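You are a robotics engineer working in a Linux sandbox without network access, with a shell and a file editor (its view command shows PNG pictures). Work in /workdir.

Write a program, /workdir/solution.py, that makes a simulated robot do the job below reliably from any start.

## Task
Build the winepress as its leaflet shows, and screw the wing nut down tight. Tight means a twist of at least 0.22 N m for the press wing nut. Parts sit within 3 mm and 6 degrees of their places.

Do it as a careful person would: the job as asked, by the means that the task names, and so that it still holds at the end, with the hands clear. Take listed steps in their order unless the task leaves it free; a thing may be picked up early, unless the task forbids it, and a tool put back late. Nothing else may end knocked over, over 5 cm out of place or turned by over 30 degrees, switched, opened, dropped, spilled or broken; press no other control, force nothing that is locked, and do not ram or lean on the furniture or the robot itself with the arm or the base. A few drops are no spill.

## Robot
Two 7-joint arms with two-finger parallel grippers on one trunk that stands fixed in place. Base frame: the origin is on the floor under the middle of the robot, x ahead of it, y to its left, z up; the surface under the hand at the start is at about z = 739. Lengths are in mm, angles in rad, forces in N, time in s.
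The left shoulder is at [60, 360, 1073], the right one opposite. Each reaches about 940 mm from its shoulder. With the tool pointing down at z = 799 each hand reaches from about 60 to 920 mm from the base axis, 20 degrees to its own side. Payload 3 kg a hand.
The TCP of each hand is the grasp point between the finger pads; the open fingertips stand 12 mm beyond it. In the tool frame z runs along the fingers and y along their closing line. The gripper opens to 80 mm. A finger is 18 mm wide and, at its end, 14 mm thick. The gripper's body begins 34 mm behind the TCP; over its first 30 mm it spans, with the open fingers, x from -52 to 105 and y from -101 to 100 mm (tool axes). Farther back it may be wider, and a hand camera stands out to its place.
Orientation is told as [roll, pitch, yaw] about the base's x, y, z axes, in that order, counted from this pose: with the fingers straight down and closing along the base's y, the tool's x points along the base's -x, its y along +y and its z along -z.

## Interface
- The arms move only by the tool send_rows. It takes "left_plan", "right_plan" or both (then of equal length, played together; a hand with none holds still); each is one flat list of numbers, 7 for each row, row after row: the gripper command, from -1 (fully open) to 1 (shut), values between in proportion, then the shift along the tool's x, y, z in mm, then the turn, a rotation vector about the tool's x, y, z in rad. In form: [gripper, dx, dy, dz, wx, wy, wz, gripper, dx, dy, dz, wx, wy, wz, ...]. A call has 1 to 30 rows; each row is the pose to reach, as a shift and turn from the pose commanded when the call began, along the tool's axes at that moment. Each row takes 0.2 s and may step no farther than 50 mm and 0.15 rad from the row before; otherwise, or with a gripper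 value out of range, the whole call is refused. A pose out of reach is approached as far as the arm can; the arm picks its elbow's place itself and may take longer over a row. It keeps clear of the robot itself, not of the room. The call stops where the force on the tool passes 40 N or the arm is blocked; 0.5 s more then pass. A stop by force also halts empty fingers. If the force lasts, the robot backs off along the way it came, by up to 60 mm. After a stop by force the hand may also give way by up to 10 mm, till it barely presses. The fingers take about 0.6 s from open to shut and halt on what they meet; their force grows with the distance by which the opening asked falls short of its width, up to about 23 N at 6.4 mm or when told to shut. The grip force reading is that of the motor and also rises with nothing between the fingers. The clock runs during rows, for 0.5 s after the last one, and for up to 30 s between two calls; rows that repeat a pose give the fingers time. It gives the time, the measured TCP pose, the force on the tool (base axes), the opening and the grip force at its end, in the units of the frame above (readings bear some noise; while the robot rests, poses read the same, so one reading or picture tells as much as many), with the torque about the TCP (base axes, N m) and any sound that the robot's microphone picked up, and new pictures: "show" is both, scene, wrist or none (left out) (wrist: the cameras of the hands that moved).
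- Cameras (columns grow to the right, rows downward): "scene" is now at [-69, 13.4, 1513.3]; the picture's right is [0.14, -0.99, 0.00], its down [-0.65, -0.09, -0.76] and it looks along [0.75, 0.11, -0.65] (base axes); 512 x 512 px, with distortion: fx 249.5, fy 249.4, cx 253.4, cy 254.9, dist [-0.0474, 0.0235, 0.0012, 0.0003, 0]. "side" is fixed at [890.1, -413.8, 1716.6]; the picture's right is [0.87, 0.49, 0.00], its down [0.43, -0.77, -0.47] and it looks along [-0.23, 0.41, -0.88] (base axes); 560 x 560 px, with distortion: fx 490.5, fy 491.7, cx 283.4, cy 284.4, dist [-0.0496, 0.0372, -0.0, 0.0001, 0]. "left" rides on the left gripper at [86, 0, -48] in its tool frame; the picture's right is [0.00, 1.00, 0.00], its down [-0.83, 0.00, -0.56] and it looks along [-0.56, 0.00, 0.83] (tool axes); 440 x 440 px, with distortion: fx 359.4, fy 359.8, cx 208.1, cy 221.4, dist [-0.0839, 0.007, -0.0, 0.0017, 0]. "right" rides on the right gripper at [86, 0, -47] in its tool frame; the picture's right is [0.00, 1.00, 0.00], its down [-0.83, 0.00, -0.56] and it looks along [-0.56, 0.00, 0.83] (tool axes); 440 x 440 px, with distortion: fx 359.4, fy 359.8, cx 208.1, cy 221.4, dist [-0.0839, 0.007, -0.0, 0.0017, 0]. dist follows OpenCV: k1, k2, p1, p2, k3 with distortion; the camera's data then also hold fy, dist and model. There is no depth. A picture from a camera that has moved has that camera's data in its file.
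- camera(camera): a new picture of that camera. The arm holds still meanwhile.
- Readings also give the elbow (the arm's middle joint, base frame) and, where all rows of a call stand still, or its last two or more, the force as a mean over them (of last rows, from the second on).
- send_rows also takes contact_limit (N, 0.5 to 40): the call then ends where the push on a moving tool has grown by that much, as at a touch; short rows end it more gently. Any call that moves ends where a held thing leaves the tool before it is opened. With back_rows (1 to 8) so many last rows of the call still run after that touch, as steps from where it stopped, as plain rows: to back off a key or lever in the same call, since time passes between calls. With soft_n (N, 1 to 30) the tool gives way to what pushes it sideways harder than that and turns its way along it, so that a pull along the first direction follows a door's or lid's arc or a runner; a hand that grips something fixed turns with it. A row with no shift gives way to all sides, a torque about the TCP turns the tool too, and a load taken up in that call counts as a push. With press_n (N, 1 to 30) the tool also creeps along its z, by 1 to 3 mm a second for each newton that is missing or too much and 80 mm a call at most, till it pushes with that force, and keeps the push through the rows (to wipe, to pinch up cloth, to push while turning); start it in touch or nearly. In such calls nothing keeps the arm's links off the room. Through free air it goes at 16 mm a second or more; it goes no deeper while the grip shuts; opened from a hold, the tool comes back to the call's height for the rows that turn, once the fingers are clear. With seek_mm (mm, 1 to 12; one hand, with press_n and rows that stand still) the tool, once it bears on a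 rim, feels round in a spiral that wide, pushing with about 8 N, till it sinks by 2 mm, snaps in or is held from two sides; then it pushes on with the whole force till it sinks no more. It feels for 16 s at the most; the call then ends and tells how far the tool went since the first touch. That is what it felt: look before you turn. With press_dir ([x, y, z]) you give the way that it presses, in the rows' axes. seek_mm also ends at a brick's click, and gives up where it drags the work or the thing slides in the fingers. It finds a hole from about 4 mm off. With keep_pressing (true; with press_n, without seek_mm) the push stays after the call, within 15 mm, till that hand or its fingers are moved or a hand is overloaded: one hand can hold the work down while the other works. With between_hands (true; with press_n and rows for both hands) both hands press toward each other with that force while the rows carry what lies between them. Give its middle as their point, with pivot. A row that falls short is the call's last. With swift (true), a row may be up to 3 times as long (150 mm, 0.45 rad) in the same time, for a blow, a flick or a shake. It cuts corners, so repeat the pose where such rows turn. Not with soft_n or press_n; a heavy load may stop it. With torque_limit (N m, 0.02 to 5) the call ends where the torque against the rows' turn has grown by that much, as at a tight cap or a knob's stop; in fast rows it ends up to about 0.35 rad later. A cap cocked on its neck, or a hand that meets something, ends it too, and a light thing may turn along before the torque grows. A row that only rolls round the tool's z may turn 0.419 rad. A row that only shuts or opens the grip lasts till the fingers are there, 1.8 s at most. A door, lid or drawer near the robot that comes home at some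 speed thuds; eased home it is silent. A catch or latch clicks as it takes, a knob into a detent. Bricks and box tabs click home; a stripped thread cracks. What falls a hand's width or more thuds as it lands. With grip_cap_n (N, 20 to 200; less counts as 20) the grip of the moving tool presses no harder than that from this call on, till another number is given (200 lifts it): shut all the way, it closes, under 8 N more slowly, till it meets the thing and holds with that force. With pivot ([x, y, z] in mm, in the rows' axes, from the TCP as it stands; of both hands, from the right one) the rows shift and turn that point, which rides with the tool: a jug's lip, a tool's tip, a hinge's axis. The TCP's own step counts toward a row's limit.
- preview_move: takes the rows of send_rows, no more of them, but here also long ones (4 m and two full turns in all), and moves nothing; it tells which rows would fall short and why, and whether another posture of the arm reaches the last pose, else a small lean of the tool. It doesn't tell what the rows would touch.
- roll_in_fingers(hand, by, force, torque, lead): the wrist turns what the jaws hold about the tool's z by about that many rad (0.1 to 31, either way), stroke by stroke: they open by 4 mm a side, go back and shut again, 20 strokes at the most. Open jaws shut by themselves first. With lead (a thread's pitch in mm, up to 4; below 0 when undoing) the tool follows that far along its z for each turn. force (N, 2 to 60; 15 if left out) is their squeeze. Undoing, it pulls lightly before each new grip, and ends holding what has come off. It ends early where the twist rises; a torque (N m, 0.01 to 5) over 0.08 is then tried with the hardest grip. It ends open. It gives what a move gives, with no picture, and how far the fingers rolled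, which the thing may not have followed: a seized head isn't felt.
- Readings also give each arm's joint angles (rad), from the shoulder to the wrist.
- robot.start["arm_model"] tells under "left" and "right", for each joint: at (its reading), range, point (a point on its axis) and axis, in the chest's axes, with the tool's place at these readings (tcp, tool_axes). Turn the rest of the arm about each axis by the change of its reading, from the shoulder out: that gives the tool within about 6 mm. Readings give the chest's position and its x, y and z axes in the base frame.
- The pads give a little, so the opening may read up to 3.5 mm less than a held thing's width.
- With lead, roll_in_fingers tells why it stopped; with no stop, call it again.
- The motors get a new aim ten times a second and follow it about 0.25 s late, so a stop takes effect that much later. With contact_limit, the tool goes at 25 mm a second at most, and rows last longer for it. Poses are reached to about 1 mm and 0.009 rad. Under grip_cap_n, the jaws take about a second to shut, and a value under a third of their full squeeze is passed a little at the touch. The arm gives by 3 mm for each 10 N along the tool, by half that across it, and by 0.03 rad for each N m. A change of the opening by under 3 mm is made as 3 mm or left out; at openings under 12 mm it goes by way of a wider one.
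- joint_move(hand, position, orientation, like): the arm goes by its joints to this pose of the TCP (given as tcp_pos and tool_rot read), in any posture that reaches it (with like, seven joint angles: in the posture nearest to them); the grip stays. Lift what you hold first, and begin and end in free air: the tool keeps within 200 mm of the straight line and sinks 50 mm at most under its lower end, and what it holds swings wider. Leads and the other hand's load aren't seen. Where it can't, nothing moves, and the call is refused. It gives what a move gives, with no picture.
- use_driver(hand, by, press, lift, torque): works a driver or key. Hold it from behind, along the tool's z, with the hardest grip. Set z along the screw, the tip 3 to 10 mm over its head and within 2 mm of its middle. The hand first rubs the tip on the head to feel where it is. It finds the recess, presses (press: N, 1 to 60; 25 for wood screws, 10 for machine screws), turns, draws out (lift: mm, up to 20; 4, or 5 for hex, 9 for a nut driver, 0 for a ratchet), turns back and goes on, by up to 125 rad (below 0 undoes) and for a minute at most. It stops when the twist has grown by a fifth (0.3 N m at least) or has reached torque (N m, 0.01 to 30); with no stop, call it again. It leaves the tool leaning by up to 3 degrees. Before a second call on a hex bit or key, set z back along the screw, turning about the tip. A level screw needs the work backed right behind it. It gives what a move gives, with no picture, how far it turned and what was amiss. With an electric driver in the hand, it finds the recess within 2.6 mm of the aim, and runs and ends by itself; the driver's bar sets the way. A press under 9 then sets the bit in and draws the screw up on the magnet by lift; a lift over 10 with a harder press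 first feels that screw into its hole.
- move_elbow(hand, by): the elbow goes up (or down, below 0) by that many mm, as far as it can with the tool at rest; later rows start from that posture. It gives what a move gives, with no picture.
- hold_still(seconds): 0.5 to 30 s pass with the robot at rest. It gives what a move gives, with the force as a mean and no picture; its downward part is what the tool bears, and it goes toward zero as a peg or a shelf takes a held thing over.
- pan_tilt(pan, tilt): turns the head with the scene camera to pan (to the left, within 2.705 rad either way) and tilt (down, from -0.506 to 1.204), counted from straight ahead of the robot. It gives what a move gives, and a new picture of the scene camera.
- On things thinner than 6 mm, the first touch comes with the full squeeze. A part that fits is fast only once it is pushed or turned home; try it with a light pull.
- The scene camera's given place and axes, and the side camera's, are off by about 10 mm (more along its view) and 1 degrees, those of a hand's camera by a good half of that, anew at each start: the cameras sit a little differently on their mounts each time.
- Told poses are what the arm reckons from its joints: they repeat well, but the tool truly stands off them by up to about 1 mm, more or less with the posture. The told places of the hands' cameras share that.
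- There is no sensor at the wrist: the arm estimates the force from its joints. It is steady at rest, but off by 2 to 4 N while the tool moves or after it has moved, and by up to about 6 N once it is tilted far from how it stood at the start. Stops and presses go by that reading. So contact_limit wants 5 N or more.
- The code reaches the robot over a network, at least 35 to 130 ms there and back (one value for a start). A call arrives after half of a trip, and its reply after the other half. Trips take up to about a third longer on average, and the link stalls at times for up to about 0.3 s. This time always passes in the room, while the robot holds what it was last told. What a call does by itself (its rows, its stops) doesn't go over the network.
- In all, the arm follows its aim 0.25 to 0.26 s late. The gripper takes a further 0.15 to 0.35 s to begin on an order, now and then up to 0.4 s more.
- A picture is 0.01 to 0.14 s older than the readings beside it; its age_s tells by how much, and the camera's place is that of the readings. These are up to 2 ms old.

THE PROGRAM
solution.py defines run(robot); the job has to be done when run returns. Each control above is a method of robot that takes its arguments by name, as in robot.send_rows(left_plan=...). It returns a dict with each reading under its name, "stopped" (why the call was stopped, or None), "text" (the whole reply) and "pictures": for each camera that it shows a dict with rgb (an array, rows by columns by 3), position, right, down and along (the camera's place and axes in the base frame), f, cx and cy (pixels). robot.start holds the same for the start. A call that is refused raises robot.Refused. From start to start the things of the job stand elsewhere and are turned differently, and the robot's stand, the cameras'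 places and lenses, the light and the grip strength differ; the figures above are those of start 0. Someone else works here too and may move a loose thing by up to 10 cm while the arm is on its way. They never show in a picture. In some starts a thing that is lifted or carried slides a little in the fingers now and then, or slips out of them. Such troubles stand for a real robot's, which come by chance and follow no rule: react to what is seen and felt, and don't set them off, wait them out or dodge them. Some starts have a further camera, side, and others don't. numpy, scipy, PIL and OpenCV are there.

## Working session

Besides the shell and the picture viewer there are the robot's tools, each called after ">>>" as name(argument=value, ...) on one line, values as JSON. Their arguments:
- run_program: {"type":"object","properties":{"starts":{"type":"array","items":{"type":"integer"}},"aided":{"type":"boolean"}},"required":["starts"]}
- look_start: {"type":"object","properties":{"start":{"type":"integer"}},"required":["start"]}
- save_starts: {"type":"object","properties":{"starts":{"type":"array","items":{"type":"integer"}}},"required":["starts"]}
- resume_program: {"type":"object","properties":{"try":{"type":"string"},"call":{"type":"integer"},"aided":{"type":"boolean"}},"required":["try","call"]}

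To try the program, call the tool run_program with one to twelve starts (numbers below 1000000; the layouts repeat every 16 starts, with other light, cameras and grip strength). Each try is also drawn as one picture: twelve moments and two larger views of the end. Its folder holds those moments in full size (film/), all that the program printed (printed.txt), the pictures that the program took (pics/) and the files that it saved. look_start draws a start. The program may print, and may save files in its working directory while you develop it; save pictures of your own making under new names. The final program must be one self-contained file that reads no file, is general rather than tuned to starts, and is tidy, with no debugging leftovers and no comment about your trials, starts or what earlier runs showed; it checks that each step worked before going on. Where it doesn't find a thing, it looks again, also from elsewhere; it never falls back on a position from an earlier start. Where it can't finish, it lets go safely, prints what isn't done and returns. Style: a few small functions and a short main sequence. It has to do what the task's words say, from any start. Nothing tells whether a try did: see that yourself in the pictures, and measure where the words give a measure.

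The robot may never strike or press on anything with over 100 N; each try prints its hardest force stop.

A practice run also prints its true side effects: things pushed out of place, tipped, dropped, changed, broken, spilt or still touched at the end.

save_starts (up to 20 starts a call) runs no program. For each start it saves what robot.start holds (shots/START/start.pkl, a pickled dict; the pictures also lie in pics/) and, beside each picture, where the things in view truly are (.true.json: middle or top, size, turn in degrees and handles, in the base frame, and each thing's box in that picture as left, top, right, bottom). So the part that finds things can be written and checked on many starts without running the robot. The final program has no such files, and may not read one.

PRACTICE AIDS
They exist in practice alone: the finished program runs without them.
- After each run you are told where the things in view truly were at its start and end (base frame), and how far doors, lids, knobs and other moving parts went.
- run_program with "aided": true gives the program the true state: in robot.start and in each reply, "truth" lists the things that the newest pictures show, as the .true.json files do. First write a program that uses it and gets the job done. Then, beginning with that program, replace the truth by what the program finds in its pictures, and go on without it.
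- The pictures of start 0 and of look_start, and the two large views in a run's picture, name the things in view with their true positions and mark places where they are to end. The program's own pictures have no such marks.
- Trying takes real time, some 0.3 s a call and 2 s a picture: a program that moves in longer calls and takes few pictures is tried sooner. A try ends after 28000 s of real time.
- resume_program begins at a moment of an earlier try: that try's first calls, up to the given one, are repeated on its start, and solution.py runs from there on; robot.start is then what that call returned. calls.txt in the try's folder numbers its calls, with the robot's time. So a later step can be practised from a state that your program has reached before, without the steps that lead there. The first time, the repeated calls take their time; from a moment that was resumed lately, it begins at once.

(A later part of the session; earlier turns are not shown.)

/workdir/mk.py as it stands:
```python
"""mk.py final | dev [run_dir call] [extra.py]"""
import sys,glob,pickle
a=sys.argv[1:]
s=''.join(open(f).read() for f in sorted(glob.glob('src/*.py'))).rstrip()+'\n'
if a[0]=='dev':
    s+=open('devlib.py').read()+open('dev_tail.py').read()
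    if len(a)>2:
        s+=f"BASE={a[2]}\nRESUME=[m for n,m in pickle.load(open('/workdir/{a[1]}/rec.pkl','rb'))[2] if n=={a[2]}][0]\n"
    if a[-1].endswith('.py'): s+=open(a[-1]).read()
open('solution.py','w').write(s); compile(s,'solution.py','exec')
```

```bash
cd /workdir && sed -n 1,330p src/f_job.py
```

```text
# ---------------------------------------------------------------------------------------- the job

# The leaflet's steps: which parts go to which seats, in the frame of the press.
STEPS = [
    (BOARDS, [upright(0.5 * side, 0, FLOOR, -side * pi / 2) for side in (1, -1)]),
    (BLOCKS, [upright(0, 26.1 * side, FLOOR + 29) for side in (1, -1)]),
    (BLOCKS, [upright(26.1 * side, 0, FLOOR + 54, pi / 2) for side in (1, -1)]),
    (STAVES, [upright(yaw=k * pi / 5) @ upright(SOCKET_RADIUS, 0, FLOOR) for k in range(10)]),
    (HOOPS, [upright(0, 0, FLOOR + 66, pi / 2)]),
    (PLATES, [upright(0, 0, FLOOR + 84)]),
    (NUTS, [upright(0, 0, FLOOR + 115.4)]),
]
NUT_DOWN = FLOOR + 105.0
PITCH = 1.75
TIGHT = 0.55  # N m; what is asked for, with room for the error of the arm's estimate


class Bench:
    """The two hands and all that is known to be on the table."""

    def __init__(self, robot):
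        self.hands = [Hand(robot, side) for side in SIDES]
        self.things = []
        self.press = None

    def parts(self, kind):
        return [thing for thing in self.things if thing.kind is kind]

    def seats(self, kind):
        return [self.press.pose @ seat for sort, seats in STEPS if sort is kind for seat in seats]

    def on_press(self, part):
        x, y, z = apply(inv(self.press.pose), part.middle)
        return np.hypot(x, y) < 100 and z > FLOOR

    def room(self, *without):
        return Room([thing for thing in self.things if thing not in without])

    def shapes(self, *without):
        return [(thing.shape, thing.pose) for thing in self.things if thing not in without]

    def other(self, hand):
        return next(other for other in self.hands if other is not hand)

    def way(self, hand, end):
        """The corners of a way over everything to the end, for the hand and what it holds, or None."""
        room, boxes = self.room(hand.load), gripper_boxes(hand.gap)
        if hand.load:
            boxes = np.vstack([boxes, load_box(hand.load.shape, hand.held)])
        return room.route(hand, hand.aim, end, boxes, margin=4) or room.route(hand, hand.aim, end, boxes, margin=0)

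    def travel(self, hand, end):
        corners = self.way(hand, end)
        if not corners:
            raise Stuck(f"the {hand.side} hand finds no free way")
        hand.move(corners[0], step=25)
        hand.move(*corners[1:-1])
        hand.move(end, step=25)

    def park(self, hand):
        if apart(hand.aim, hand.rest)[0] > 20:
            self.travel(hand, hand.rest)

    def ready(self, hand):
        """Gets the other hand out of the way, and this one's arm into a posture with room to move."""
        self.park(self.other(hand))
        if hand.wound:
            self.park(hand)
            hand.unwind()


# ------------------------------------------------------------------------------------ finding things

WORK_AREA = (510, 1060, -520, 620)
SLANTS = (0.45, 0.6, 0.3, 0.75, 0.9, 0.1, -0.1, -0.3)
SURVEY = {"left": [(750, 430), (750, 150)], "right": [(720, -300), (720, -80)]}
ON_TABLE = [2, 2, 0.7, 0.003, 0.003, 0.04]
ANY_WAY = [2, 2, 2, 0.03, 0.03, 0.03]


def rough_press(view):
    """The press as one picture of an uncalibrated camera shows it."""
    pose, _ = Search(PRESS, [view], (540, 900, -120, 320)).candidates(np.eye(4), 1)[0]
    pose, score = fit(PRESS, pose, [view], [4, 4, 6, 0.01, 0.01, 0.03])
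    turns = [pose @ upright(yaw=k * pi / 5) for k in range(10)]
    pose = max(turns, key=lambda turn: fit(SPOUT, turn, [view], [0.2] * 3 + [0.001] * 3)[1])
    return upright(*pose[:2, 3], TABLE, yaw_and_lean(pose[:3, :3])[0]), score


def calibrate(hand):
    """Finds the press, and from several views of it how the hand's camera truly sits."""
    for y in (100, 0, 200):
        hand.move(viewpoint((720, y, FLOOR + TABLE), 380, -0.35 * hand.sign, 0.55))
        press, score = rough_press(hand.look())
        if score > 0.5:
            break
    else:
        raise Trouble("the press was not found")
    middle = apply(press, (0, 0, FLOOR + 15))
    bearing = np.arctan2(*(middle - hand.shoulder)[1::-1])
    belief = Belief([5, 5, 7, 0.012, 0.012, 0.012, 7, 7, 0.7, 0.001, 0.001, 0.03])
    for turn, distance, slant in ((0, 330, 0.45), (1.25, 250, 0.85), (0, 260, 0.6), (-1.25, 250, 0.85), (0, 250, 0.95)):
        pose = viewpoint(middle, distance, bearing + turn, slant)
        if hand.reaches(pose):
            hand.move(pose)
            view = hand.look()
            belief.cov[6:9, 6:9] += 0.1 * np.eye(3)
            belief.update(view, PRESS, lambda x: view.told @ inv(view.told @ nudge(x[:6])) @ press @ nudge(x[6:]))
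    hand.mount = nudge(belief.mean[:6])
    return press @ nudge(belief.mean[6:])


def overlap(shape, pose, other, place, depth):
    return other.holds(apply(inv(place) @ pose, shape.cloud), -depth).any()


def find(bench, shape, views, area=WORK_AREA, spread=ON_TABLE):
    """The poses at which the views show this shape on the table, the clearest first."""
    known, found = bench.shapes(), []
    for pose, merit in Search(shape, views, area, known).candidates(np.eye(4), 7):
        if shape is LEAFLET and pose[0, 0] < 0:
            pose = pose @ upright(yaw=pi)
        pose, score = fit(shape, pose, views, spread, known)
        if merit > 0.35 and score > 0.4:
            found.append((merit * merit * score, raised(pose, TABLE - pose[2, 3])))
    poses = []
    for _, pose in sorted(found, key=lambda entry: -entry[0]):
        if not any(overlap(shape, pose, shape, other, 1.5) for other in poses):
            poses.append(pose)
    return poses


def look_at(bench, spot, turns, distance):
    """Up to four pictures of a spot by the nearer hand, from directions turned off its own."""
    hand = min(bench.hands, key=lambda hand: norm(hand.shoulder[:2] - spot[:2]))
    bench.ready(hand)
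    hand.open(80)
    bearing, views = np.arctan2(*(spot - hand.shoulder)[1::-1]), []
    for turn in turns:
        poses = (viewpoint(spot, distance, bearing + turn * hand.sign, slant) for slant in SLANTS)
        pose = next((pose for pose in poses if hand.reaches(pose) and bench.way(hand, pose)), None)
        if pose is not None and len(views) < 4:
            bench.travel(hand, pose)
            views.append(hand.look())
    return views


def look_round(bench, spot):
    return look_at(bench, np.array([*spot[:2], TABLE + 30]), (1.2, 0, -1.2, -pi, -2.2, -0.6, 0.6, 2.2), 310)


def look_all_over(bench):
    spots = (np.array([x, y, TABLE]) for y in (-330, -90, 150, 420) for x in (620, 840))
    return [view for spot in spots for view in look_at(bench, spot, (0.5, -0.5), 420)]


def take_stock(bench, views):
    """Finds everything on the table in the views; tells whether nothing is missing."""
    bench.things = [bench.press]
    for pose in find(bench, FULL_RACK, views)[:2]:
        bench.things += [Thing(RACK, pose)] + [Thing(STAVE, pose @ slot, STAVES) for slot in SLOTS]
    leaflets = find(bench, LEAFLET, views, (780, *WORK_AREA[1:]), [2, 25, 0.5, 0.002, 0.03, 0.02])
    bench.things += [Thing(LEAFLET, pose) for pose in leaflets[:1]]
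    for kind in (HOOPS, BOARDS, BLOCKS, PLATES, NUTS):
        poses = find(bench, kind.shape, views)[:len(bench.seats(kind))]
        bench.things += [Thing(kind.shape, pose, kind) for pose in poses]
    return bool(leaflets) and all(len(bench.parts(kind)) == len(bench.seats(kind)) for kind, _ in STEPS)


def survey(bench):
    """Calibrates both hands and finds everything on the table."""
    views, presses = [], []
    for hand in bench.hands:
        for x, y in SURVEY[hand.side]:
            hand.move(viewpoint((x, y, TABLE), 470, 0, 0.3))
            views.append(hand.look())
        hand.table_tint = np.median(views[-2].tint, axis=(0, 1))
        presses.append(calibrate(hand))
        hand.move(hand.rest)
    bench.press = Thing(PRESS, presses[0])
    if not take_stock(bench, views):
        take_stock(bench, views + look_all_over(bench))


def can_lie(shape, pose, others):
    """Whether a shape at this pose lies on the table or on something, and in nothing."""
    bearers = (other for other in others if other[0] is not LEAFLET)
    borne = apply(pose, shape.cloud)[:, 2].min() < TABLE + 6 or any(overlap(shape, pose, *b, -5) for b in bearers)
    return borne and not any(overlap(shape, pose, *other, 3) for other in others)


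def hunt(bench, part, views, area):
    """The pose in which the views show the part best, and how well they do."""
    if not views:
        return part.pose, 0
    known, shape = bench.shapes(part), part.shape
    poses = Hunt(shape, views, area, known).candidates([(0, 0, 1), *part.kind.ups]) + part.trail[-3:]
    fits = [fit(shape, pose, views, ANY_WAY, known) for pose in poses]
    fits = [(pose, score) for pose, score in fits if can_lie(shape, pose, known)]
    return max(fits, key=lambda entry: entry[1], default=(part.pose, 0))


def hunt_round(bench, part, spot):
    return hunt(bench, part, look_round(bench, spot), np.repeat(spot[:2], 2) + [-190, 190, -190, 190])


def relocate(bench, part):
    """Finds a part that is no longer where it was: round that place first, then all over the table."""
    spot = part.middle
    part.trail.append(part.pose)
    part.pose = raised(part.pose, -500)
    finds = [hunt_round(bench, part, spot)]
    if finds[0][1] < part.shape.clear + 0.24:
        pose, _ = hunt(bench, part, look_all_over(bench), WORK_AREA)
        finds.append(hunt_round(bench, part, Thing(part.shape, pose).middle))
    pose, score = max(finds, key=lambda entry: entry[1])
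    if score < part.shape.clear + 0.12:
        raise Trouble(f"the {part.kind.name} was not found again")
    same_both_ways = part.kind is HOOPS
    part.pose = pose @ nudge([0, 0, HOOP.bounds[1, 2], pi, 0, 0]) if same_both_ways and pose[2, 2] < 0 else pose


# ------------------------------------------------------------------------------------ handling parts

IN_HAND = [1.8, 1.2, 1.5, 0.01, 0.04, 0.012]
UNMOVED = [0.7, 0.7, 1.2, 0.007, 0.007, 0.01]
AT_REST = [1.5, 1.5, 2, 0.02, 0.02, 0.02]
PRESS_DRIFT = [1.5, 1.5, 0.7, 0.002, 0.002, 0.005]
TIPPED = nudge([0, 0, 0.3, 0, -0.062, 0])  # a stave that leans inward as far as its socket lets it


def seen_shift(bench, view):
    """How the press, and all with it, stands off its known pose for this hand's present posture."""
    pose, _ = fit(PRESS, bench.press.pose, [view], PRESS_DRIFT, bench.shapes(bench.press))
    return pose @ inv(bench.press.pose)


def approach(bench, move):
    """Looks at the part from close by and brings the fingers over it; returns that view."""
    hand, part, grip = move.hand, move.part, move.grip
    bench.ready(hand)
    hand.open(grip.opening)
    bench.travel(hand, drawn_back(part.pose @ grip.pose, LOOK_HEIGHT))
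    view = hand.look()
    pose, score = fit(part.shape, part.pose, [view], ON_TABLE, bench.shapes(part))
    if score < part.shape.clear:
        raise Lost(part)
    part.pose = pose
    part.trail.append(pose)
    part.used.append(grip)
    hand.settle(drawn_back(pose @ grip.pose, 28))
    return view


def close_on(hand, part, grip):
    """Goes down over the part and shuts the fingers on it; for dragging, only lightly."""
    target = part.pose @ grip.pose
    if hand.lower(drawn_back(target, 2)) and apart(hand.pose, target)[0] > 4:
        raise Lost(part)
    hand.settle(target)
    part.pose = target @ inv(grip.pose)
    hand.shut(part, grip.width - 2.5 if grip.use == "drag" else 0.0)
    if not -3.6 < hand.gap - grip.width < 2:
        raise Lost(part)


def let_go(hand):
    hand.open(hand.gap + 7 if hand.load else hand.opening)
    hand.move(drawn_back(hand.aim, 20), step=8)
    hand.move(drawn_back(hand.aim, LOOK_HEIGHT - 20), step=20)


def refit_load(bench, hand, view):
    """Measures how the part sits in the fingers, in which it may have sunk or swung."""
    part, fits = hand.load, []
    for swings in ((0,), (-0.12, 0.12, -0.25, 0.25, -0.4, 0.4)):
        for swing, sag in product(swings, (0, 3, 6, 9, -3)):
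            guess = raised(view.tool @ nudge([0, 0, 0, 0, swing, 0]) @ hand.held, -sag)
            pose, score = fit(part.shape, guess, [view], IN_HAND, bench.shapes(part), view.tool)
            distance, angle = apart(pose, view.tool @ hand.held)
            fits.append((score - 0.01 * min(6, distance) - 0.3 * angle, pose))
        score, pose = max(fits, key=lambda entry: entry[0])
        if score > part.shape.clear + 0.16:
            break
    if score > part.shape.clear:
        hand.held = inv(view.tool) @ pose


def line_up(bench, move, hover):
    """Brings the held part down to its hover; returns the move with its goal as seen from there, or None
    if the part has swung so far that the hand has no room at the goal."""
    hand, seen = move.hand, move
    from_above = hand.look()
    for _ in range(3):
        hand.move(seen.goal @ hover @ inv(hand.held), step=10, turn=0.06)
        view = hand.look()
        if move.to_seat:
            seen = move._replace(goal=seen_shift(bench, view) @ move.goal)
        view.twin = from_above.image
        refit_load(bench, hand, view)
        swung = apart(hand.held, inv(move.grip.pose))[1] > 0.06
        if swung and bench.room(move.part).hazard(hand, move.release @ inv(hand.held), hand.gap + 6) == np.inf:
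            return None
        distance, angle = apart(view.tool @ hand.held, seen.goal @ hover)
        if distance < 2 and angle < 0.03:
            break
    return seen


def set_in(move, feel):
    """Lowers the lined-up part; tells whether it went all the way."""
    hand, kind = move.hand, move.part.kind
    if move.to_seat:
        hand.settle(raised(move.goal, kind.entry + 2.5) @ inv(hand.held))
    beyond = 4 if not move.to_seat else 0 if kind.slide else 1

    def short():
        return (hand.pose @ hand.held - move.release)[2, 3] > (2.5 if move.to_seat else 8)

    hand.lower(raised(move.release, -beyond) @ inv(hand.held))
    if feel and short():
        hand.bear_down([hand.aim] * 2, seek_mm=4)
    return not short()


def put(bench, move):
    """Carries the part to its goal and lets go of it there; tells whether that worked."""
    hand, part = move.hand, move.part
    hover = upright(*part.kind.hover) if move.to_seat else frame(15 * move.goal[2, :3])
    bench.travel(hand, raised(move.goal @ hover, 25) @ inv(hand.held))
```

```bash
cd /workdir && sed -n 331,650p src/f_job.py
```

```text
    for attempt in range(3 if move.to_seat else 1):
        seen = line_up(bench, move, hover)
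        if not seen:
            break
        if set_in(seen, feel=attempt > 0):
            let_go(hand)
            part.pose = move.goal
            return True
        hand.move(raised(hand.aim, 25 + (seen.goal @ hover - part.pose)[2, 3]), step=8)
    return False


def set_aside(bench, hand):
    """Sets the held part down somewhere on the table, upright if it can be."""
    part, grip = hand.load, Grip(inv(hand.held), hand.gap)
    places = free_places(bench, part, part.kind.ups, count=20, spacing=60)
    costs = grip_costs(bench, part, places, [grip], taking=False)[:, bench.hands.index(hand), 0]
    costs += [5 * (place[2, 2] < 0.99) + 0.1 * apart(place, part.pose)[1] for place in places]
    for index in np.argsort(costs)[:3]:
        with suppress(Stuck):
            if costs[index] < np.inf and put(bench, Move(hand, part, grip, places[index])):
                return
    raise Trouble(f"there is no place to set the {part.kind.name} down")


def hand_over(bench, move):
    """Holds the part out to the other hand, which takes it; returns the hand that has it after that."""
    giver, taker, part, grip = move.hand, bench.other(move.hand), move.part, move.next_grip
    bench.travel(giver, move.goal @ inv(giver.held))
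    taker.open(grip.opening)
    taker.move(*(backed(part.pose @ grip.pose, by) for by in (180, LOOK_HEIGHT)))
    fingers = gripper_shape(move.grip.width), giver.pose
    pose, score = fit(part.shape, part.pose, [taker.look()], [3, 3, 3, 0.05, 0.05, 0.05], [fingers])
    if score > part.shape.clear:
        part.pose = pose
        taker.settle(backed(pose @ grip.pose, 28))
        if not taker.lower(pose @ grip.pose) or apart(taker.pose, pose @ grip.pose)[0] < 4:
            taker.shut(part)
    leaver = giver if taker.load else taker
    leaver.open(leaver.gap + 10)
    leaver.move(backed(leaver.aim, 30), step=8)
    leaver.move(backed(leaver.aim, 150), leaver.rest)
    return bench.other(leaver)


def drag(move):
    """Draws the held part over the table to its goal; returns the hand."""
    x, y, _ = (move.goal - move.part.pose)[:3, 3]
    move.hand.move(upright(x, y) @ move.hand.aim, step=8)
    let_go(move.hand)
    return move.hand


def rake(bench, move):
    """Draws the part toward its goal by the fingertips on its top, and sees where it has got to."""
    hand, (x, y, _) = move.hand, (move.goal - move.part.pose)[:3, 3]
    hand.lower(raised(move.part.pose @ move.grip.pose, -8), force=6)
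    hand.bear_down(hand.between(hand.aim, upright(x, y) @ hand.aim, 4.5, 1))
    let_go(hand)
    move.part.pose = move.goal
    relocate(bench, move.part)


def carry(bench, move):
    """Lifts the held part and sets it down, at its goal if that works; returns the hand that did so."""
    move.hand.move(raised(move.hand.aim, 20), step=7)
    hand = hand_over(bench, move) if move.next_grip else move.hand
    if move.next_grip or not put(bench, move):
        set_aside(bench, hand)
    return hand


def clings(hand, part):
    """Shuts the fingers in case the part has stayed on one of them; tells whether they hold it again."""
    hand.open(0)
    if hand.gap > 2:
        hand.load, part.pose = part, hand.pose @ hand.held
    return hand.load is part


def inspect(bench, hand, part):
    """Measures where a part stands after it was let go; returns the press's shift in that view."""
    view = hand.look()
    shift = seen_shift(bench, view) if bench.on_press(part) else np.eye(4)
    pose, score = fit(part.shape, shift @ part.pose, [view], AT_REST, bench.shapes(part))
    if score < part.shape.clear:
        raise Stuck(f"the {part.kind.name} clings to a finger") if clings(hand, part) else Lost(part)
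    part.pose = inv(shift) @ pose
    return shift


def nearest_turn(part, seat):
    """The seat, turned as the part that lies in it is."""
    return min((seat @ upright(yaw=turn) for turn in part.kind.turns), key=lambda goal: apart(part.pose, goal)[1])


def sits(part, seat, slack=None):
    """Whether the part is in the seat."""
    middle = frame(part.shape.bounds.mean(0))
    distance, angle = apart(part.pose @ middle, nearest_turn(part, seat) @ middle)
    if part.kind.turns is ROUND:
        angle = norm(yaw_and_lean(part.pose[:3, :3])[1])
    return distance < slack and angle < 0.3 if slack else distance < part.kind.slack and angle < part.kind.lean


def true_up(bench, hoop, seat):
    """Shifts the hoop, which is round the staves already, by a lug to its very place."""
    costs = grip_costs(bench, hoop, [hoop.pose], LUG_GRIPS, taking=True)[0] + [*map(hoop.cost, LUG_GRIPS)]
    if costs.min() == np.inf:
        raise Trouble("the hoop is askew and out of reach")
    hand, grip = np.unravel_index(costs.argmin(), costs.shape)
    move = Move(bench.hands[hand], hoop, LUG_GRIPS[grip], nearest_turn(hoop, seat), True)
    view = approach(bench, move)
    close_on(move.hand, hoop, move.grip)
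    move.hand.lower(seen_shift(bench, view) @ move.goal @ move.grip.pose, force=12)
    let_go(move.hand)
    hoop.pose = move.goal
    inspect(bench, move.hand, hoop)


def advance(bench, loose, empty):
    """Brings one of the loose parts to an empty seat, or nearer to it; those that fell come first."""
    if loose[0].kind is HOOPS and sits(loose[0], empty[0], slack=8):
        true_up(bench, loose[0], empty[0])
        return
    groups = [[part] for part in loose if part.fallen or bench.on_press(part)] + [loose]
    move = next(filter(None, (plan(bench, group, empty) for group in groups)), None)
    if not move:
        spot = loose[0].middle
        relocate(bench, loose[0])
        if norm(loose[0].middle - spot) < 3:
            raise Trouble(f"no way was found to take the {loose[0].kind.name} to its place")
        return
    approach(bench, move)
    if move.grip.use == "rake":
        rake(bench, move)
        return
    close_on(move.hand, move.part, move.grip)
    hand = drag(move) if move.grip.use == "drag" else carry(bench, move)
    inspect(bench, hand, move.part)


def empty_hands(bench):
    """Sets down what a hand still holds, and draws the fingers out of the work."""
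    for hand in bench.hands:
        if not hand.load and hand.aim[2, 3] < TABLE + 230:
            let_go(hand)
        for _ in range(5):
            if part := hand.load:
                set_aside(bench, hand)
                with suppress(Stuck):
                    inspect(bench, hand, part)
        if hand.load:
            raise Trouble(f"the {hand.load.kind.name} does not come off the fingers")


def recover(bench, part):
    """Lets go of whatever is left in the fingers and finds the lost part."""
    for hand in bench.hands:
        if apart(hand.aim, hand.rest)[0] > 20:
            let_go(hand)
    relocate(bench, part)


def try_to(action, bench, *arguments):
    """Does the action and returns its result; if it goes wrong, gets ready for another try."""
    try:
        try:
            return action(bench, *arguments)
        except Stuck:
            empty_hands(bench)
    except Lost as lost:
        recover(bench, lost.part)
    return None


def empty_seats(bench, kind, seats):
    seats = [bench.press.pose @ seat for seat in seats]
    return [seat for seat in seats if not any(sits(part, seat) for part in bench.parts(kind))]


def fill(bench, kind, seats):
    """Does one step of the leaflet."""
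    for _ in range(2 * len(seats) + 10):
        empty = empty_seats(bench, kind, seats)
        loose = [part for part in bench.parts(kind) if not any(sits(part, seat) for seat in bench.seats(kind))]
        if not empty:
            return
        if not loose:
            raise Trouble(f"a {kind.name} is missing")
        try_to(advance, bench, loose, empty)
    raise Trouble(f"not every {kind.name} is in its place")


def check_on(bench, part, views):
    """Sees whether a part on the press has been knocked, unless it is hidden."""
    shape, others = part.shape, bench.shapes(part)
    if sum(len(view.visible(shape, part.pose, others)) for view in views) < 0.6 * len(shape.points):
        return
    guesses = [(part.pose, UNMOVED), (part.pose, AT_REST)]
    if part.kind is STAVES:
        guesses += [(seat @ TIPPED, UNMOVED) for seat in bench.seats(STAVES) if sits(part, seat)]
    fits = [fit(shape, pose, views, spread, others) for pose, spread in guesses]
    pose, score = max(fits, key=lambda entry: entry[1])
    if score < shape.clear - 0.06:
        relocate(bench, part)
    elif score > fits[0][1] + 0.15:
        part.pose = pose


def still_built(bench, steps):
    """Looks round the press for parts that have been knocked since; tells whether the steps still hold."""
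    views = look_round(bench, bench.press.middle)
    for view in views:
        view.told = inv(seen_shift(bench, view)) @ view.told
    for part in bench.things:
        if any(part.kind is kind for kind, _ in steps) and bench.on_press(part):
            check_on(bench, part, views)
    return not any(empty_seats(bench, *step) for step in steps)


def build(bench, steps):
    """Does what is left of these steps, and sees that they all hold."""
    for _ in range(3):
        for step in steps:
            fill(bench, *step)
        if try_to(still_built, bench, steps):
            return
    raise Trouble("its parts do not stay in their places")


def stroke_start(bench, hand, nut):
    """The nut's pose on the spindle's axis, named by the wing that leaves the wrist half a turn."""
    yaw = yaw_and_lean(nut.pose[:3, :3])[0]
    poses = [upright(*bench.press.pose[:2, 3], nut.pose[2, 3], yaw + turn) for turn in (0, pi)]
    return min(poses, key=lambda pose: abs(hand.wrist_turn(pose @ NUT_GRIPS[0].pose) - 1.35))


def half_turn(hand, slowly):
    """Turns the held nut down by half a turn; tells whether it is tight. Once the twist rises, the
    hand goes on in short steps, in which the pads may slip round the hub till they meet the wings."""
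    start = raised(hand.aim, -0.5)
    angles = np.linspace(0, hand.wrist_turn(start) + 1.7, 91 if slowly else 31)
    stages = np.reshape([start @ nudge([0, 0, PITCH * a / (2 * pi), 0, 0, a]) for a in angles[1:]], (-1, 30, 4, 4))
    if not any(hand.play(stage, torque_limit=0.45) or hand.read("torque")[2] > 0.35 for stage in stages):
        return False
    twists = [0.0] * 3
    for _ in range(28):
        hand.play([hand.aim @ upright(yaw=0.04)] * 2)
        twists.append(hand.read("torque")[2])
        if np.mean(twists[-4:]) > TIGHT:
            return True
    return False


def turn_nut(bench, nut):
    """Turns the nut, which is on the spindle, stroke by stroke; tells whether it got tight."""
    grip = NUT_GRIPS[0]
    hand = max(bench.hands, key=lambda hand: hand.spare_reach(nut.pose @ grip.pose))
    bench.ready(hand)
    bench.travel(hand, raised(stroke_start(bench, hand, nut) @ grip.pose, LOOK_HEIGHT))
    shift = inspect(bench, hand, nut)
    for _ in range(24):
        nut.pose = stroke_start(bench, hand, nut)
        height, nut.pose = nut.pose[2, 3] - bench.press.pose[2, 3] - NUT_DOWN, shift @ nut.pose
        hand.open(grip.opening)
        hand.move(raised(nut.pose @ grip.pose, 30))
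        close_on(hand, nut, grip)
        tight = half_turn(hand, slowly=height < 2)
        let_go(hand)
        nut.pose = inv(shift) @ nut.pose
        if tight:
            return height < 3
        shift = inspect(bench, hand, nut)
    return False


def screw_down(bench):
    """Sets the nut on the spindle and screws it down tight."""
    for _, nut in product(range(3), bench.parts(NUTS)):
        if norm((nut.pose - bench.press.pose)[:2, 3]) > 5:
            fill(bench, *STEPS[-1])
        if try_to(turn_nut, bench, nut):
            return
    raise Trouble("the wing nut is not screwed down tight")


def withdraw(bench):
    """Leaves nothing in the fingers and takes both hands away."""
    with suppress(Trouble):
        empty_hands(bench)
    for hand in bench.hands:
        with suppress(Trouble):
            if hand.load:
                hand.lower(raised(hand.aim, TABLE + 15 - hand.aim[2, 3]))
                let_go(hand)
            bench.park(hand)


def run(robot):
    bench = Bench(robot)
    try:
        survey(bench)
        for count in (3, 4, 6):
            build(bench, STEPS[:count])
        screw_down(bench)
        if not still_built(bench, STEPS[:-1]):
            raise Trouble("a part has come out of its place")
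        print("The winepress is built and its wing nut is tight.")
    except Trouble as trouble:
        print(f"The winepress is not finished: {trouble}.")
    withdraw(bench)
```

```bash
cd /workdir && cp -r src old/src_ctx9a && python mk.py final && wc -l solution.py && python -m pyflakes solution.py 2>&1 | head; grep -n -i "truth\|open(\"\|pickle" solution.py | head
```

```text
1788 solution.py
python3.13: No module named pyflakes
```

>>> run_program(starts=[200,201,202,203,204,205,206,207,208,209], aided=false)

```text
start 200: the program ran to its end; ended at 1742 s after 1164 calls; force stops 0; side effects: none; picture: runs/042_start200/film.png
truly, at the start (base frame, mm): press stave middle [598.0, 303.0, 798.0], turned -10.0 degrees; press stave middle [647.0, 295.0, 798.0], turned -10.0 degrees; press stave middle [697.0, 286.0, 798.0], turned -10.0 degrees; press stave middle [746.0, 278.0, 798.0], turned -10.0 degrees; press stave middle [795.0, 269.0, 798.0], turned -10.0 degrees; press stave middle [653.0, -106.0, 798.0], turned 15.0 degrees; press stave middle [701.0, -93.0, 798.0], turned 15.0 degrees; press stave middle [749.0, -80.0, 798.0], turned 15.0 degrees; press stave middle [798.0, -67.0, 798.0], turned 15.0 degrees; press stave middle [846.0, -54.0, 798.0], turned 15.0 degrees; press hoop middle [672.0, 461.0, 747.0], turned 14.0 degrees; half moon board middle [567.0, -137.0, 756.0], turned -96.0 degrees; half moon board middle [685.0, -215.0, 756.0], turned -90.0 degrees; notched press block middle [839.0, -183.0, 754.0], turned -3.0 degrees; notched press block middle [802.0, -232.0, 754.0], turned 3.0 degrees; notched press block middle [817.0, -274.0, 754.0], turned -6.0 degrees
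truly, at the end (base frame, mm): press stave middle [776.0, 59.0, 844.0], turned -36.0 degrees; press stave middle [790.0, 99.0, 844.0], turned 0.0 degrees; press stave middle [651.0, 99.0, 844.0], turned 0.0 degrees; press stave middle [665.0, 140.0, 844.0], turned -36.0 degrees; press stave middle [699.0, 165.0, 844.0], turned -72.0 degrees; press stave middle [776.0, 140.0, 844.0], turned 36.0 degrees; press stave middle [742.0, 165.0, 844.0], turned 72.0 degrees; press stave middle [664.0, 59.0, 844.0], turned 36.0 degrees; press stave middle [699.0, 34.0, 844.0], turned 73.0 degrees; press stave middle [742.0, 34.0, 844.0], turned 108.0 degrees; press hoop middle [720.0, 101.0, 869.0], turned 91.0 degrees; half moon board middle [691.0, 100.0, 812.0], turned 90.0 degrees; half moon board middle [751.0, 100.0, 812.0], turned -90.0 degrees; notched press block middle [746.0, 100.0, 864.0], turned -91.0 degrees; notched press block middle [695.0, 100.0, 864.0], turned -91.0 degrees; notched press block middle [721.0, 126.0, 839.0], turned 0.0 degrees
The winepress is built and its wing nut is tight.

start 201: the program ran to its end; ended at 1418 s after 975 calls; force stops 0; side effects: none; picture: runs/042_start201/film.png
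truly, at the start (base frame, mm): press stave middle [599.0, 305.0, 798.0], turned -13.0 degrees; press stave middle [648.0, 294.0, 798.0], turned -13.0 degrees; press stave middle [697.0, 283.0, 798.0], turned -13.0 degrees; press stave middle [746.0, 272.0, 798.0], turned -13.0 degrees; press stave middle [795.0, 261.0, 798.0], turned -13.0 degrees; press stave middle [628.0, -81.0, 798.0], turned -5.0 degrees; press stave middle [678.0, -85.0, 798.0], turned -5.0 degrees; press stave middle [728.0, -90.0, 798.0], turned -5.0 degrees; press stave middle [778.0, -94.0, 798.0], turned -5.0 degrees; press stave middle [828.0, -98.0, 798.0], turned -5.0 degrees; press hoop middle [645.0, 471.0, 747.0], turned 9.0 degrees; half moon board middle [583.0, -228.0, 756.0], turned -97.0 degrees; half moon board middle [682.0, -258.0, 756.0], turned -107.0 degrees; notched press block middle [746.0, -168.0, 754.0], turned 5.0 degrees; notched press block middle [838.0, -226.0, 754.0], turned -7.0 degrees; notched press block middle [804.0, -278.0, 754.0], turned 5.0 degrees
truly, at the end (base frame, mm): press stave middle [775.0, 60.0, 844.0], turned -36.0 degrees; press stave middle [670.0, 59.0, 845.0], turned 37.0 degrees; press stave middle [651.0, 100.0, 844.0], turned 0.0 degrees; press stave middle [664.0, 140.0, 844.0], turned -36.0 degrees; press stave middle [698.0, 166.0, 844.0], turned -72.0 degrees; press stave middle [788.0, 100.0, 844.0], turned 0.0 degrees; press stave middle [774.0, 137.0, 845.0], turned 36.0 degrees; press stave middle [742.0, 168.0, 844.0], turned 72.0 degrees; press stave middle [700.0, 35.0, 844.0], turned 72.0 degrees; press stave middle [742.0, 35.0, 844.0], turned -72.0 degrees; press hoop middle [743.0, 80.0, 860.0], turned 108.0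 degrees; half moon board middle [690.0, 100.0, 812.0], turned 90.0 degrees; half moon board middle [750.0, 100.0, 812.0], turned -90.0 degrees; notched press block middle [746.0, 101.0, 864.0], turned 90.0 degrees; notched press block middle [720.0, 126.0, 839.0], turned 0.0 degrees; notched press block middle [694.0, 100.0, 864.0], turned 90.0 degrees
The winepress is not finished: the hoop was not found again.

start 202: the program ran to its end; ended at 2054 s after 1289 calls; force stops 0; side effects: none; picture: runs/042_start202/film.png
truly, at the start (base frame, mm): press stave middle [665.0, 296.0, 798.0], turned -10.0 degrees; press stave middle [715.0, 287.0, 798.0], turned -10.0 degrees; press stave middle [764.0, 278.0, 798.0], turned -10.0 degrees; press stave middle [813.0, 270.0, 798.0], turned -10.0 degrees; press stave middle [862.0, 261.0, 798.0], turned -10.0 degrees; press stave middle [623.0, -103.0, 798.0], turned 1.0 degrees; press stave middle [673.0, -102.0, 798.0], turned 1.0 degrees; press stave middle [723.0, -101.0, 798.0], turned 1.0 degrees; press stave middle [773.0, -100.0, 798.0], turned 1.0 degrees; press stave middle [823.0, -99.0, 798.0], turned 1.0 degrees; press hoop middle [687.0, 455.0, 747.0], turned 1.0 degrees; half moon board middle [598.0, -233.0, 756.0], turned -84.0 degrees; half moon board middle [691.0, -216.0, 756.0], turned -84.0 degrees; notched press block middle [816.0, -178.0, 754.0], turned -5.0 degrees; notched press block middle [790.0, -222.0, 754.0], turned 0.0 degrees; notched press block middle [830.0, -288.0, 754.0], turned 0.0 degrees
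truly, at the end (base frame, mm): press stave middle [776.0, 59.0, 844.0], turned -36.0 degrees; press stave middle [789.0, 100.0, 844.0], turned 0.0 degrees; press stave middle [776.0, 140.0, 844.0], turned 36.0 degrees; press stave middle [699.0, 166.0, 844.0], turned -72.0 degrees; press stave middle [664.0, 140.0, 844.0], turned -36.0 degrees; press stave middle [664.0, 60.0, 844.0], turned 36.0 degrees; press stave middle [651.0, 100.0, 844.0], turned -1.0 degrees; press stave middle [742.0, 165.0, 844.0], turned 72.0 degrees; press stave middle [698.0, 35.0, 844.0], turned 72.0 degrees; press stave middle [742.0, 35.0, 844.0], turned 108.0 degrees; press hoop middle [719.0, 100.0, 869.0], turned 89.0 degrees; half moon board middle [690.0, 100.0, 812.0], turned 90.0 degrees; half moon board middle [750.0, 100.0, 812.0], turned -90.0 degrees; notched press block middle [746.0, 100.0, 864.0], turned 90.0 degrees; notched press block middle [695.0, 101.0, 864.0], turned 90.0 degrees; notched press block middle [721.0, 126.0, 839.0], turned 0.0 degrees
The winepress is built and its wing nut is tight.

start 203: the program ran to its end; ended at 1757 s after 1162 calls; force stops 0; side effects: none; picture: runs/042_start203/film.png
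truly, at the start (base frame, mm): press stave middle [610.0, 266.0, 798.0], turned -1.0 degrees; press stave middle [660.0, 265.0, 798.0], turned -1.0 degrees; press stave middle [710.0, 264.0, 798.0], turned -1.0 degrees; press stave middle [759.0, 263.0, 798.0], turned -1.0 degrees; press stave middle [809.0, 262.0, 798.0], turned -1.0 degrees; press stave middle [662.0, -59.0, 798.0], turned -9.0 degrees; press stave middle [711.0, -66.0, 798.0], turned -9.0 degrees; press stave middle [761.0, -74.0, 798.0], turned -9.0 degrees; press stave middle [810.0, -82.0, 798.0], turned -9.0 degrees; press stave middle [860.0, -89.0, 798.0], turned -9.0 degrees; press hoop middle [669.0, 474.0, 747.0], turned 9.0 degrees; half moon board middle [587.0, -242.0, 756.0], turned -82.0 degrees; half moon board middle [702.0, -227.0, 756.0], turned -86.0 degrees; notched press block middle [857.0, -177.0, 754.0], turned -7.0 degrees; notched press block middle [842.0, -236.0, 754.0], turned 4.0 degrees; notched press block middle [793.0, -285.0, 754.0], turned 0.0 degrees
truly, at the end (base frame, mm): press stave middle [775.0, 59.0, 844.0], turned -36.0 degrees; press stave middle [789.0, 100.0, 844.0], turned -1.0 degrees; press stave middle [776.0, 141.0, 844.0], turned 35.0 degrees; press stave middle [741.0, 165.0, 844.0], turned 72.0 degrees; press stave middle [699.0, 166.0, 844.0], turned -72.0 degrees; press stave middle [651.0, 100.0, 844.0], turned 0.0 degrees; press stave middle [664.0, 141.0, 844.0], turned -36.0 degrees; press stave middle [664.0, 60.0, 844.0], turned 36.0 degrees; press stave middle [698.0, 35.0, 844.0], turned -108.0 degrees; press stave middle [742.0, 35.0, 844.0], turned 108.0 degrees; press hoop middle [719.0, 101.0, 869.0], turned 90.0 degrees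; half moon board middle [691.0, 100.0, 812.0], turned 90.0 degrees; half moon board middle [750.0, 100.0, 812.0], turned -90.0 degrees; notched press block middle [746.0, 100.0, 864.0], turned 90.0 degrees; notched press block middle [721.0, 126.0, 839.0], turned 0.0 degrees; notched press block middle [719.0, 74.0, 839.0], turned 0.0 degrees
The winepress is built and its wing nut is tight.

start 204: the program ran to its end; ended at 1739 s after 1127 calls; force stops 0; side effects: none; picture: runs/042_start204/film.png
truly, at the start (base frame, mm): press stave middle [655.0, 278.0, 798.0], turned 5.0 degrees; press stave middle [705.0, 282.0, 798.0], turned 5.0 degrees; press stave middle [755.0, 287.0, 798.0], turned 5.0 degrees; press stave middle [805.0, 292.0, 798.0], turned 5.0 degrees; press stave middle [855.0, 297.0, 798.0], turned 5.0 degrees; press stave middle [590.0, -106.0, 798.0], turned 0.0 degrees; press stave middle [640.0, -106.0, 798.0], turned 0.0 degrees; press stave middle [690.0, -107.0, 798.0], turned 0.0 degrees; press stave middle [740.0, -107.0, 798.0], turned 0.0 degrees; press stave middle [790.0, -107.0, 798.0], turned 0.0 degrees; press hoop middle [649.0, 484.0, 747.0], turned 8.0 degrees; half moon board middle [594.0, -257.0, 756.0], turned -76.0 degrees; half moon board middle [690.0, -227.0, 756.0], turned -79.0 degrees; notched press block middle [793.0, -167.0, 754.0], turned -1.0 degrees; notched press block middle [784.0, -233.0, 754.0], turned 3.0 degrees; notched press block middle [811.0, -289.0, 754.0], turned -2.0 degrees
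truly, at the end (base frame, mm): press stave middle [776.0, 59.0, 844.0], turned -38.0 degrees; press stave middle [789.0, 100.0, 844.0], turned 0.0 degrees; press stave middle [776.0, 141.0, 844.0], turned 36.0 degrees; press stave middle [741.0, 164.0, 844.0], turned 72.0 degrees; press stave middle [699.0, 164.0, 844.0], turned -72.0 degrees; press stave middle [742.0, 34.0, 844.0], turned -73.0 degrees; press stave middle [665.0, 60.0, 844.0], turned 36.0 degrees; press stave middle [652.0, 100.0, 844.0], turned 0.0 degrees; press stave middle [664.0, 140.0, 844.0], turned -35.0 degrees; press stave middle [699.0, 34.0, 844.0], turned 72.0 degrees; press hoop middle [720.0, 101.0, 869.0], turned 89.0 degrees; half moon board middle [691.0, 100.0, 812.0], turned 90.0 degrees; half moon board middle [750.0, 100.0, 812.0], turned -90.0 degrees; notched press block middle [748.0, 99.0, 864.0], turned -91.0 degrees; notched press block middle [722.0, 125.0, 839.0], turned 0.0 degrees; notched press block middle [721.0, 73.0, 839.0], turned -1.0 degrees
The winepress is built and its wing nut is tight.

start 205: the program ran to its end; ended at 1638 s after 1127 calls; force stops 0; side effects: none; picture: runs/042_start205/film.png
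truly, at the start (base frame, mm): press stave middle [590.0, 261.0, 798.0], turned -2.0 degrees; press stave middle [640.0, 259.0, 798.0], turned -2.0 degrees; press stave middle [690.0, 256.0, 798.0], turned -2.0 degrees; press stave middle [739.0, 254.0, 798.0], turned -2.0 degrees; press stave middle [789.0, 252.0, 798.0], turned -2.0 degrees; press stave middle [635.0, -92.0, 798.0], turned 9.0 degrees; press stave middle [684.0, -85.0, 798.0], turned 9.0 degrees; press stave middle [733.0, -78.0, 798.0], turned 9.0 degrees; press stave middle [783.0, -70.0, 798.0], turned 9.0 degrees; press stave middle [832.0, -63.0, 798.0], turned 9.0 degrees; press hoop middle [642.0, 432.0, 747.0], turned -4.0 degrees; half moon board middle [590.0, -228.0, 756.0], turned -73.0 degrees; half moon board middle [698.0, -236.0, 756.0], turned -84.0 degrees; notched press block middle [828.0, -174.0, 754.0], turned 10.0 degrees; notched press block middle [801.0, -225.0, 754.0], turned 4.0 degrees; notched press block middle [804.0, -283.0, 754.0], turned 7.0 degrees
truly, at the end (base frame, mm): press stave middle [776.0, 59.0, 844.0], turned -37.0 degrees; press stave middle [665.0, 60.0, 844.0], turned 36.0 degrees; press stave middle [651.0, 100.0, 844.0], turned 0.0 degrees; press stave middle [665.0, 141.0, 844.0], turned -36.0 degrees; press stave middle [699.0, 165.0, 844.0], turned -72.0 degrees; press stave middle [789.0, 100.0, 844.0], turned 0.0 degrees; press stave middle [776.0, 141.0, 844.0], turned 36.0 degrees; press stave middle [741.0, 165.0, 844.0], turned 72.0 degrees; press stave middle [699.0, 35.0, 844.0], turned 72.0 degrees; press stave middle [741.0, 34.0, 844.0], turned 108.0 degrees; press hoop middle [720.0, 100.0, 869.0], turned -91.0 degrees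; half moon board middle [690.0, 100.0, 812.0], turned 90.0 degrees; half moon board middle [750.0, 100.0, 812.0], turned -90.0 degrees; notched press block middle [746.0, 99.0, 864.0], turned 89.0 degrees; notched press block middle [720.0, 74.0, 839.0], turned 0.0 degrees; notched press block middle [721.0, 127.0, 839.0], turned 0.0 degrees
The winepress is built and its wing nut is tight.

start 206: the program ran to its end; ended at 1817 s after 1224 calls; force stops 0; side effects: none; picture: runs/042_start206/film.png
truly, at the start (base frame, mm): press stave middle [589.0, 254.0, 798.0], turned 12.0 degrees; press stave middle [638.0, 264.0, 798.0], turned 12.0 degrees; press stave middle [687.0, 274.0, 798.0], turned 12.0 degrees; press stave middle [736.0, 284.0, 798.0], turned 12.0 degrees; press stave middle [785.0, 294.0, 798.0], turned 12.0 degrees; press stave middle [572.0, -105.0, 798.0], turned 11.0 degrees; press stave middle [621.0, -95.0, 798.0], turned 11.0 degrees; press stave middle [670.0, -85.0, 798.0], turned 11.0 degrees; press stave middle [719.0, -76.0, 798.0], turned 11.0 degrees; press stave middle [768.0, -66.0, 798.0], turned 11.0 degrees; press hoop middle [690.0, 456.0, 747.0], turned -9.0 degrees; half moon board middle [595.0, -215.0, 756.0], turned -90.0 degrees; half moon board middle [685.0, -222.0, 756.0], turned -91.0 degrees; notched press block middle [782.0, -177.0, 754.0], turned -12.0 degrees; notched press block middle [790.0, -222.0, 754.0], turned 0.0 degrees; notched press block middle [778.0, -288.0, 754.0], turned 1.0 degrees
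truly, at the end (base frame, mm): press stave middle [741.0, 34.0, 844.0], turned -72.0 degrees; press stave middle [789.0, 100.0, 844.0], turned 0.0 degrees; press stave middle [776.0, 140.0, 844.0], turned 37.0 degrees; press stave middle [741.0, 165.0, 844.0], turned 72.0 degrees; press stave middle [699.0, 165.0, 844.0], turned -72.0 degrees; press stave middle [776.0, 59.0, 844.0], turned -35.0 degrees; press stave middle [652.0, 100.0, 844.0], turned 0.0 degrees; press stave middle [664.0, 140.0, 844.0], turned -36.0 degrees; press stave middle [664.0, 59.0, 844.0], turned 36.0 degrees; press stave middle [699.0, 35.0, 844.0], turned 72.0 degrees; press hoop middle [720.0, 102.0, 869.0], turned -90.0 degrees; half moon board middle [690.0, 100.0, 812.0], turned 90.0 degrees; half moon board middle [750.0, 100.0, 812.0], turned -90.0 degrees; notched press block middle [747.0, 99.0, 864.0], turned -91.0 degrees; notched press block middle [720.0, 73.0, 839.0], turned 0.0 degrees; notched press block middle [695.0, 99.0, 864.0], turned 89.0 degrees
The winepress is built and its wing nut is tight.

start 207: the program ran to its end; ended at 1828 s after 1247 calls; force stops 0; side effects: none; picture: runs/042_start207/film.png
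truly, at the start (base frame, mm): press stave middle [581.0, 306.0, 798.0], turned -9.0 degrees; press stave middle [631.0, 299.0, 798.0], turned -9.0 degrees; press stave middle [680.0, 291.0, 798.0], turned -9.0 degrees; press stave middle [729.0, 283.0, 798.0], turned -9.0 degrees; press stave middle [779.0, 275.0, 798.0], turned -9.0 degrees; press stave middle [563.0, -93.0, 798.0], turned -1.0 degrees; press stave middle [613.0, -94.0, 798.0], turned -1.0 degrees; press stave middle [663.0, -95.0, 798.0], turned -1.0 degrees; press stave middle [713.0, -95.0, 798.0], turned -1.0 degrees; press stave middle [763.0, -96.0, 798.0], turned -1.0 degrees; press hoop middle [637.0, 462.0, 747.0], turned 4.0 degrees; half moon board middle [599.0, -208.0, 756.0], turned -106.0 degrees; half moon board middle [685.0, -215.0, 756.0], turned -90.0 degrees; notched press block middle [786.0, -174.0, 754.0], turned -18.0 degrees; notched press block middle [813.0, -230.0, 754.0], turned 10.0 degrees; notched press block middle [817.0, -283.0, 754.0], turned 0.0 degrees
truly, at the end (base frame, mm): press stave middle [741.0, 34.0, 844.0], turned -72.0 degrees; press stave middle [664.0, 60.0, 844.0], turned 36.0 degrees; press stave middle [651.0, 100.0, 844.0], turned 0.0 degrees; press stave middle [664.0, 141.0, 844.0], turned -36.0 degrees; press stave middle [698.0, 165.0, 844.0], turned -72.0 degrees; press stave middle [776.0, 60.0, 844.0], turned -35.0 degrees; press stave middle [789.0, 100.0, 844.0], turned 0.0 degrees; press stave middle [776.0, 140.0, 844.0], turned 36.0 degrees; press stave middle [741.0, 165.0, 844.0], turned 72.0 degrees; press stave middle [698.0, 35.0, 844.0], turned 72.0 degrees; press hoop middle [720.0, 101.0, 869.0], turned 90.0 degrees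; half moon board middle [690.0, 100.0, 812.0], turned 90.0 degrees; half moon board middle [750.0, 100.0, 812.0], turned -90.0 degrees; notched press block middle [747.0, 99.0, 864.0], turned -92.0 degrees; notched press block middle [720.0, 74.0, 839.0], turned -1.0 degrees; notched press block middle [721.0, 126.0, 839.0], turned -1.0 degrees
The winepress is built and its wing nut is tight.

start 208: the program ran to its end; ended at 1872 s after 1253 calls; force stops 1, the hardest at 40 N; side effects: none; picture: runs/042_start208/film.png
truly, at the start (base frame, mm): press stave middle [698.0, 258.0, 798.0], turned 0.0 degrees; press stave middle [748.0, 258.0, 798.0], turned 0.0 degrees; press stave middle [798.0, 257.0, 798.0], turned 0.0 degrees; press stave middle [848.0, 257.0, 798.0], turned 0.0 degrees; press stave middle [898.0, 256.0, 798.0], turned 0.0 degrees; press stave middle [615.0, -104.0, 798.0], turned 4.0 degrees; press stave middle [665.0, -100.0, 798.0], turned 4.0 degrees; press stave middle [715.0, -97.0, 798.0], turned 4.0 degrees; press stave middle [765.0, -94.0, 798.0], turned 4.0 degrees; press stave middle [815.0, -91.0, 798.0], turned 4.0 degrees; press hoop middle [721.0, 433.0, 747.0], turned -22.0 degrees; half moon board middle [560.0, -244.0, 756.0], turned -89.0 degrees; half moon board middle [661.0, -220.0, 756.0], turned -77.0 degrees; notched press block middle [771.0, -175.0, 754.0], turned 3.0 degrees; notched press block middle [806.0, -223.0, 754.0], turned 8.0 degrees; notched press block middle [807.0, -278.0, 754.0], turned -12.0 degrees
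truly, at the end (base frame, mm): press stave middle [664.0, 59.0, 844.0], turned 36.0 degrees; press stave middle [652.0, 100.0, 844.0], turned 0.0 degrees; press stave middle [665.0, 140.0, 844.0], turned -36.0 degrees; press stave middle [741.0, 165.0, 844.0], turned 72.0 degrees; press stave middle [699.0, 165.0, 844.0], turned -72.0 degrees; press stave middle [776.0, 60.0, 844.0], turned -36.0 degrees; press stave middle [789.0, 100.0, 844.0], turned 1.0 degrees; press stave middle [776.0, 141.0, 844.0], turned 36.0 degrees; press stave middle [699.0, 35.0, 844.0], turned 73.0 degrees; press stave middle [742.0, 34.0, 844.0], turned -72.0 degrees; press hoop middle [721.0, 101.0, 869.0], turned -90.0 degrees; half moon board middle [691.0, 99.0, 812.0], turned 90.0 degrees; half moon board middle [750.0, 100.0, 812.0], turned -90.0 degrees; notched press block middle [747.0, 99.0, 864.0], turned -90.0 degrees; notched press block middle [721.0, 73.0, 839.0], turned 0.0 degrees; notched press block middle [721.0, 125.0, 839.0], turned 1.0 degrees
The winepress is built and its wing nut is tight.

start 209: the program ran to its end; ended at 2252 s after 1468 calls; force stops 0; side effects: none; picture: runs/042_start209/film.png
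truly, at the start (base frame, mm): press stave middle [611.0, 275.0, 798.0], turned -7.0 degrees; press stave middle [661.0, 269.0, 798.0], turned -7.0 degrees; press stave middle [710.0, 263.0, 798.0], turned -7.0 degrees; press stave middle [760.0, 257.0, 798.0], turned -7.0 degrees; press stave middle [810.0, 251.0, 798.0], turned -7.0 degrees; press stave middle [678.0, -82.0, 798.0], turned 7.0 degrees; press stave middle [728.0, -76.0, 798.0], turned 7.0 degrees; press stave middle [778.0, -70.0, 798.0], turned 7.0 degrees; press stave middle [827.0, -63.0, 798.0], turned 7.0 degrees; press stave middle [877.0, -57.0, 798.0], turned 7.0 degrees; press hoop middle [694.0, 479.0, 747.0], turned 1.0 degrees; half moon board middle [603.0, -160.0, 756.0], turned -86.0 degrees; half moon board middle [689.0, -208.0, 756.0], turned -104.0 degrees; notched press block middle [806.0, -159.0, 754.0], turned 9.0 degrees; notched press block middle [799.0, -220.0, 754.0], turned -7.0 degrees; notched press block middle [793.0, -271.0, 754.0], turned 8.0 degrees
truly, at the end (base frame, mm): press stave middle [776.0, 60.0, 844.0], turned -36.0 degrees; press stave middle [789.0, 100.0, 844.0], turned 0.0 degrees; press stave middle [776.0, 140.0, 844.0], turned 36.0 degrees; press stave middle [665.0, 141.0, 844.0], turned -36.0 degrees; press stave middle [699.0, 166.0, 844.0], turned -71.0 degrees; press stave middle [651.0, 100.0, 844.0], turned -180.0 degrees; press stave middle [741.0, 166.0, 844.0], turned 72.0 degrees; press stave middle [699.0, 35.0, 844.0], turned 72.0 degrees; press stave middle [741.0, 35.0, 844.0], turned 108.0 degrees; press stave middle [664.0, 60.0, 844.0], turned 36.0 degrees; press hoop middle [720.0, 101.0, 869.0], turned -90.0 degrees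; half moon board middle [690.0, 100.0, 812.0], turned 90.0 degrees; half moon board middle [751.0, 100.0, 812.0], turned -90.0 degrees; notched press block middle [747.0, 99.0, 864.0], turned 89.0 degrees; notched press block middle [720.0, 74.0, 839.0], turned -1.0 degrees; notched press block middle [720.0, 126.0, 839.0], turned -1.0 degrees
The winepress is built and its wing nut is tight.
```

```bash
cd /workdir && cp solution.py old/solution_042.py; ls runs/042_start201 runs/042_start201/film; tail -5 runs/042_start201/calls.txt | cut -c1-300; cat runs/042_start201/printed.txt | tail
```

```text
runs/042_start201:
calls.txt
film
film.png
pics
printed.txt
solution.py

runs/042_start201/film:
00_0s.png
01_36s.png
02_109s.png
03_160s.png
04_223s.png
05_308s.png
06_501s.png
07_701s.png
08_863s.png
09_1009s.png
10_1240s.png
11_1418s.png
971 1399.4 s hold_still
972 1399.4 s camera
973 1412.4 s send_rows
974 1417.2 s send_rows
975 1418.1 s send_rows
The winepress is not finished: the hoop was not found again.
```

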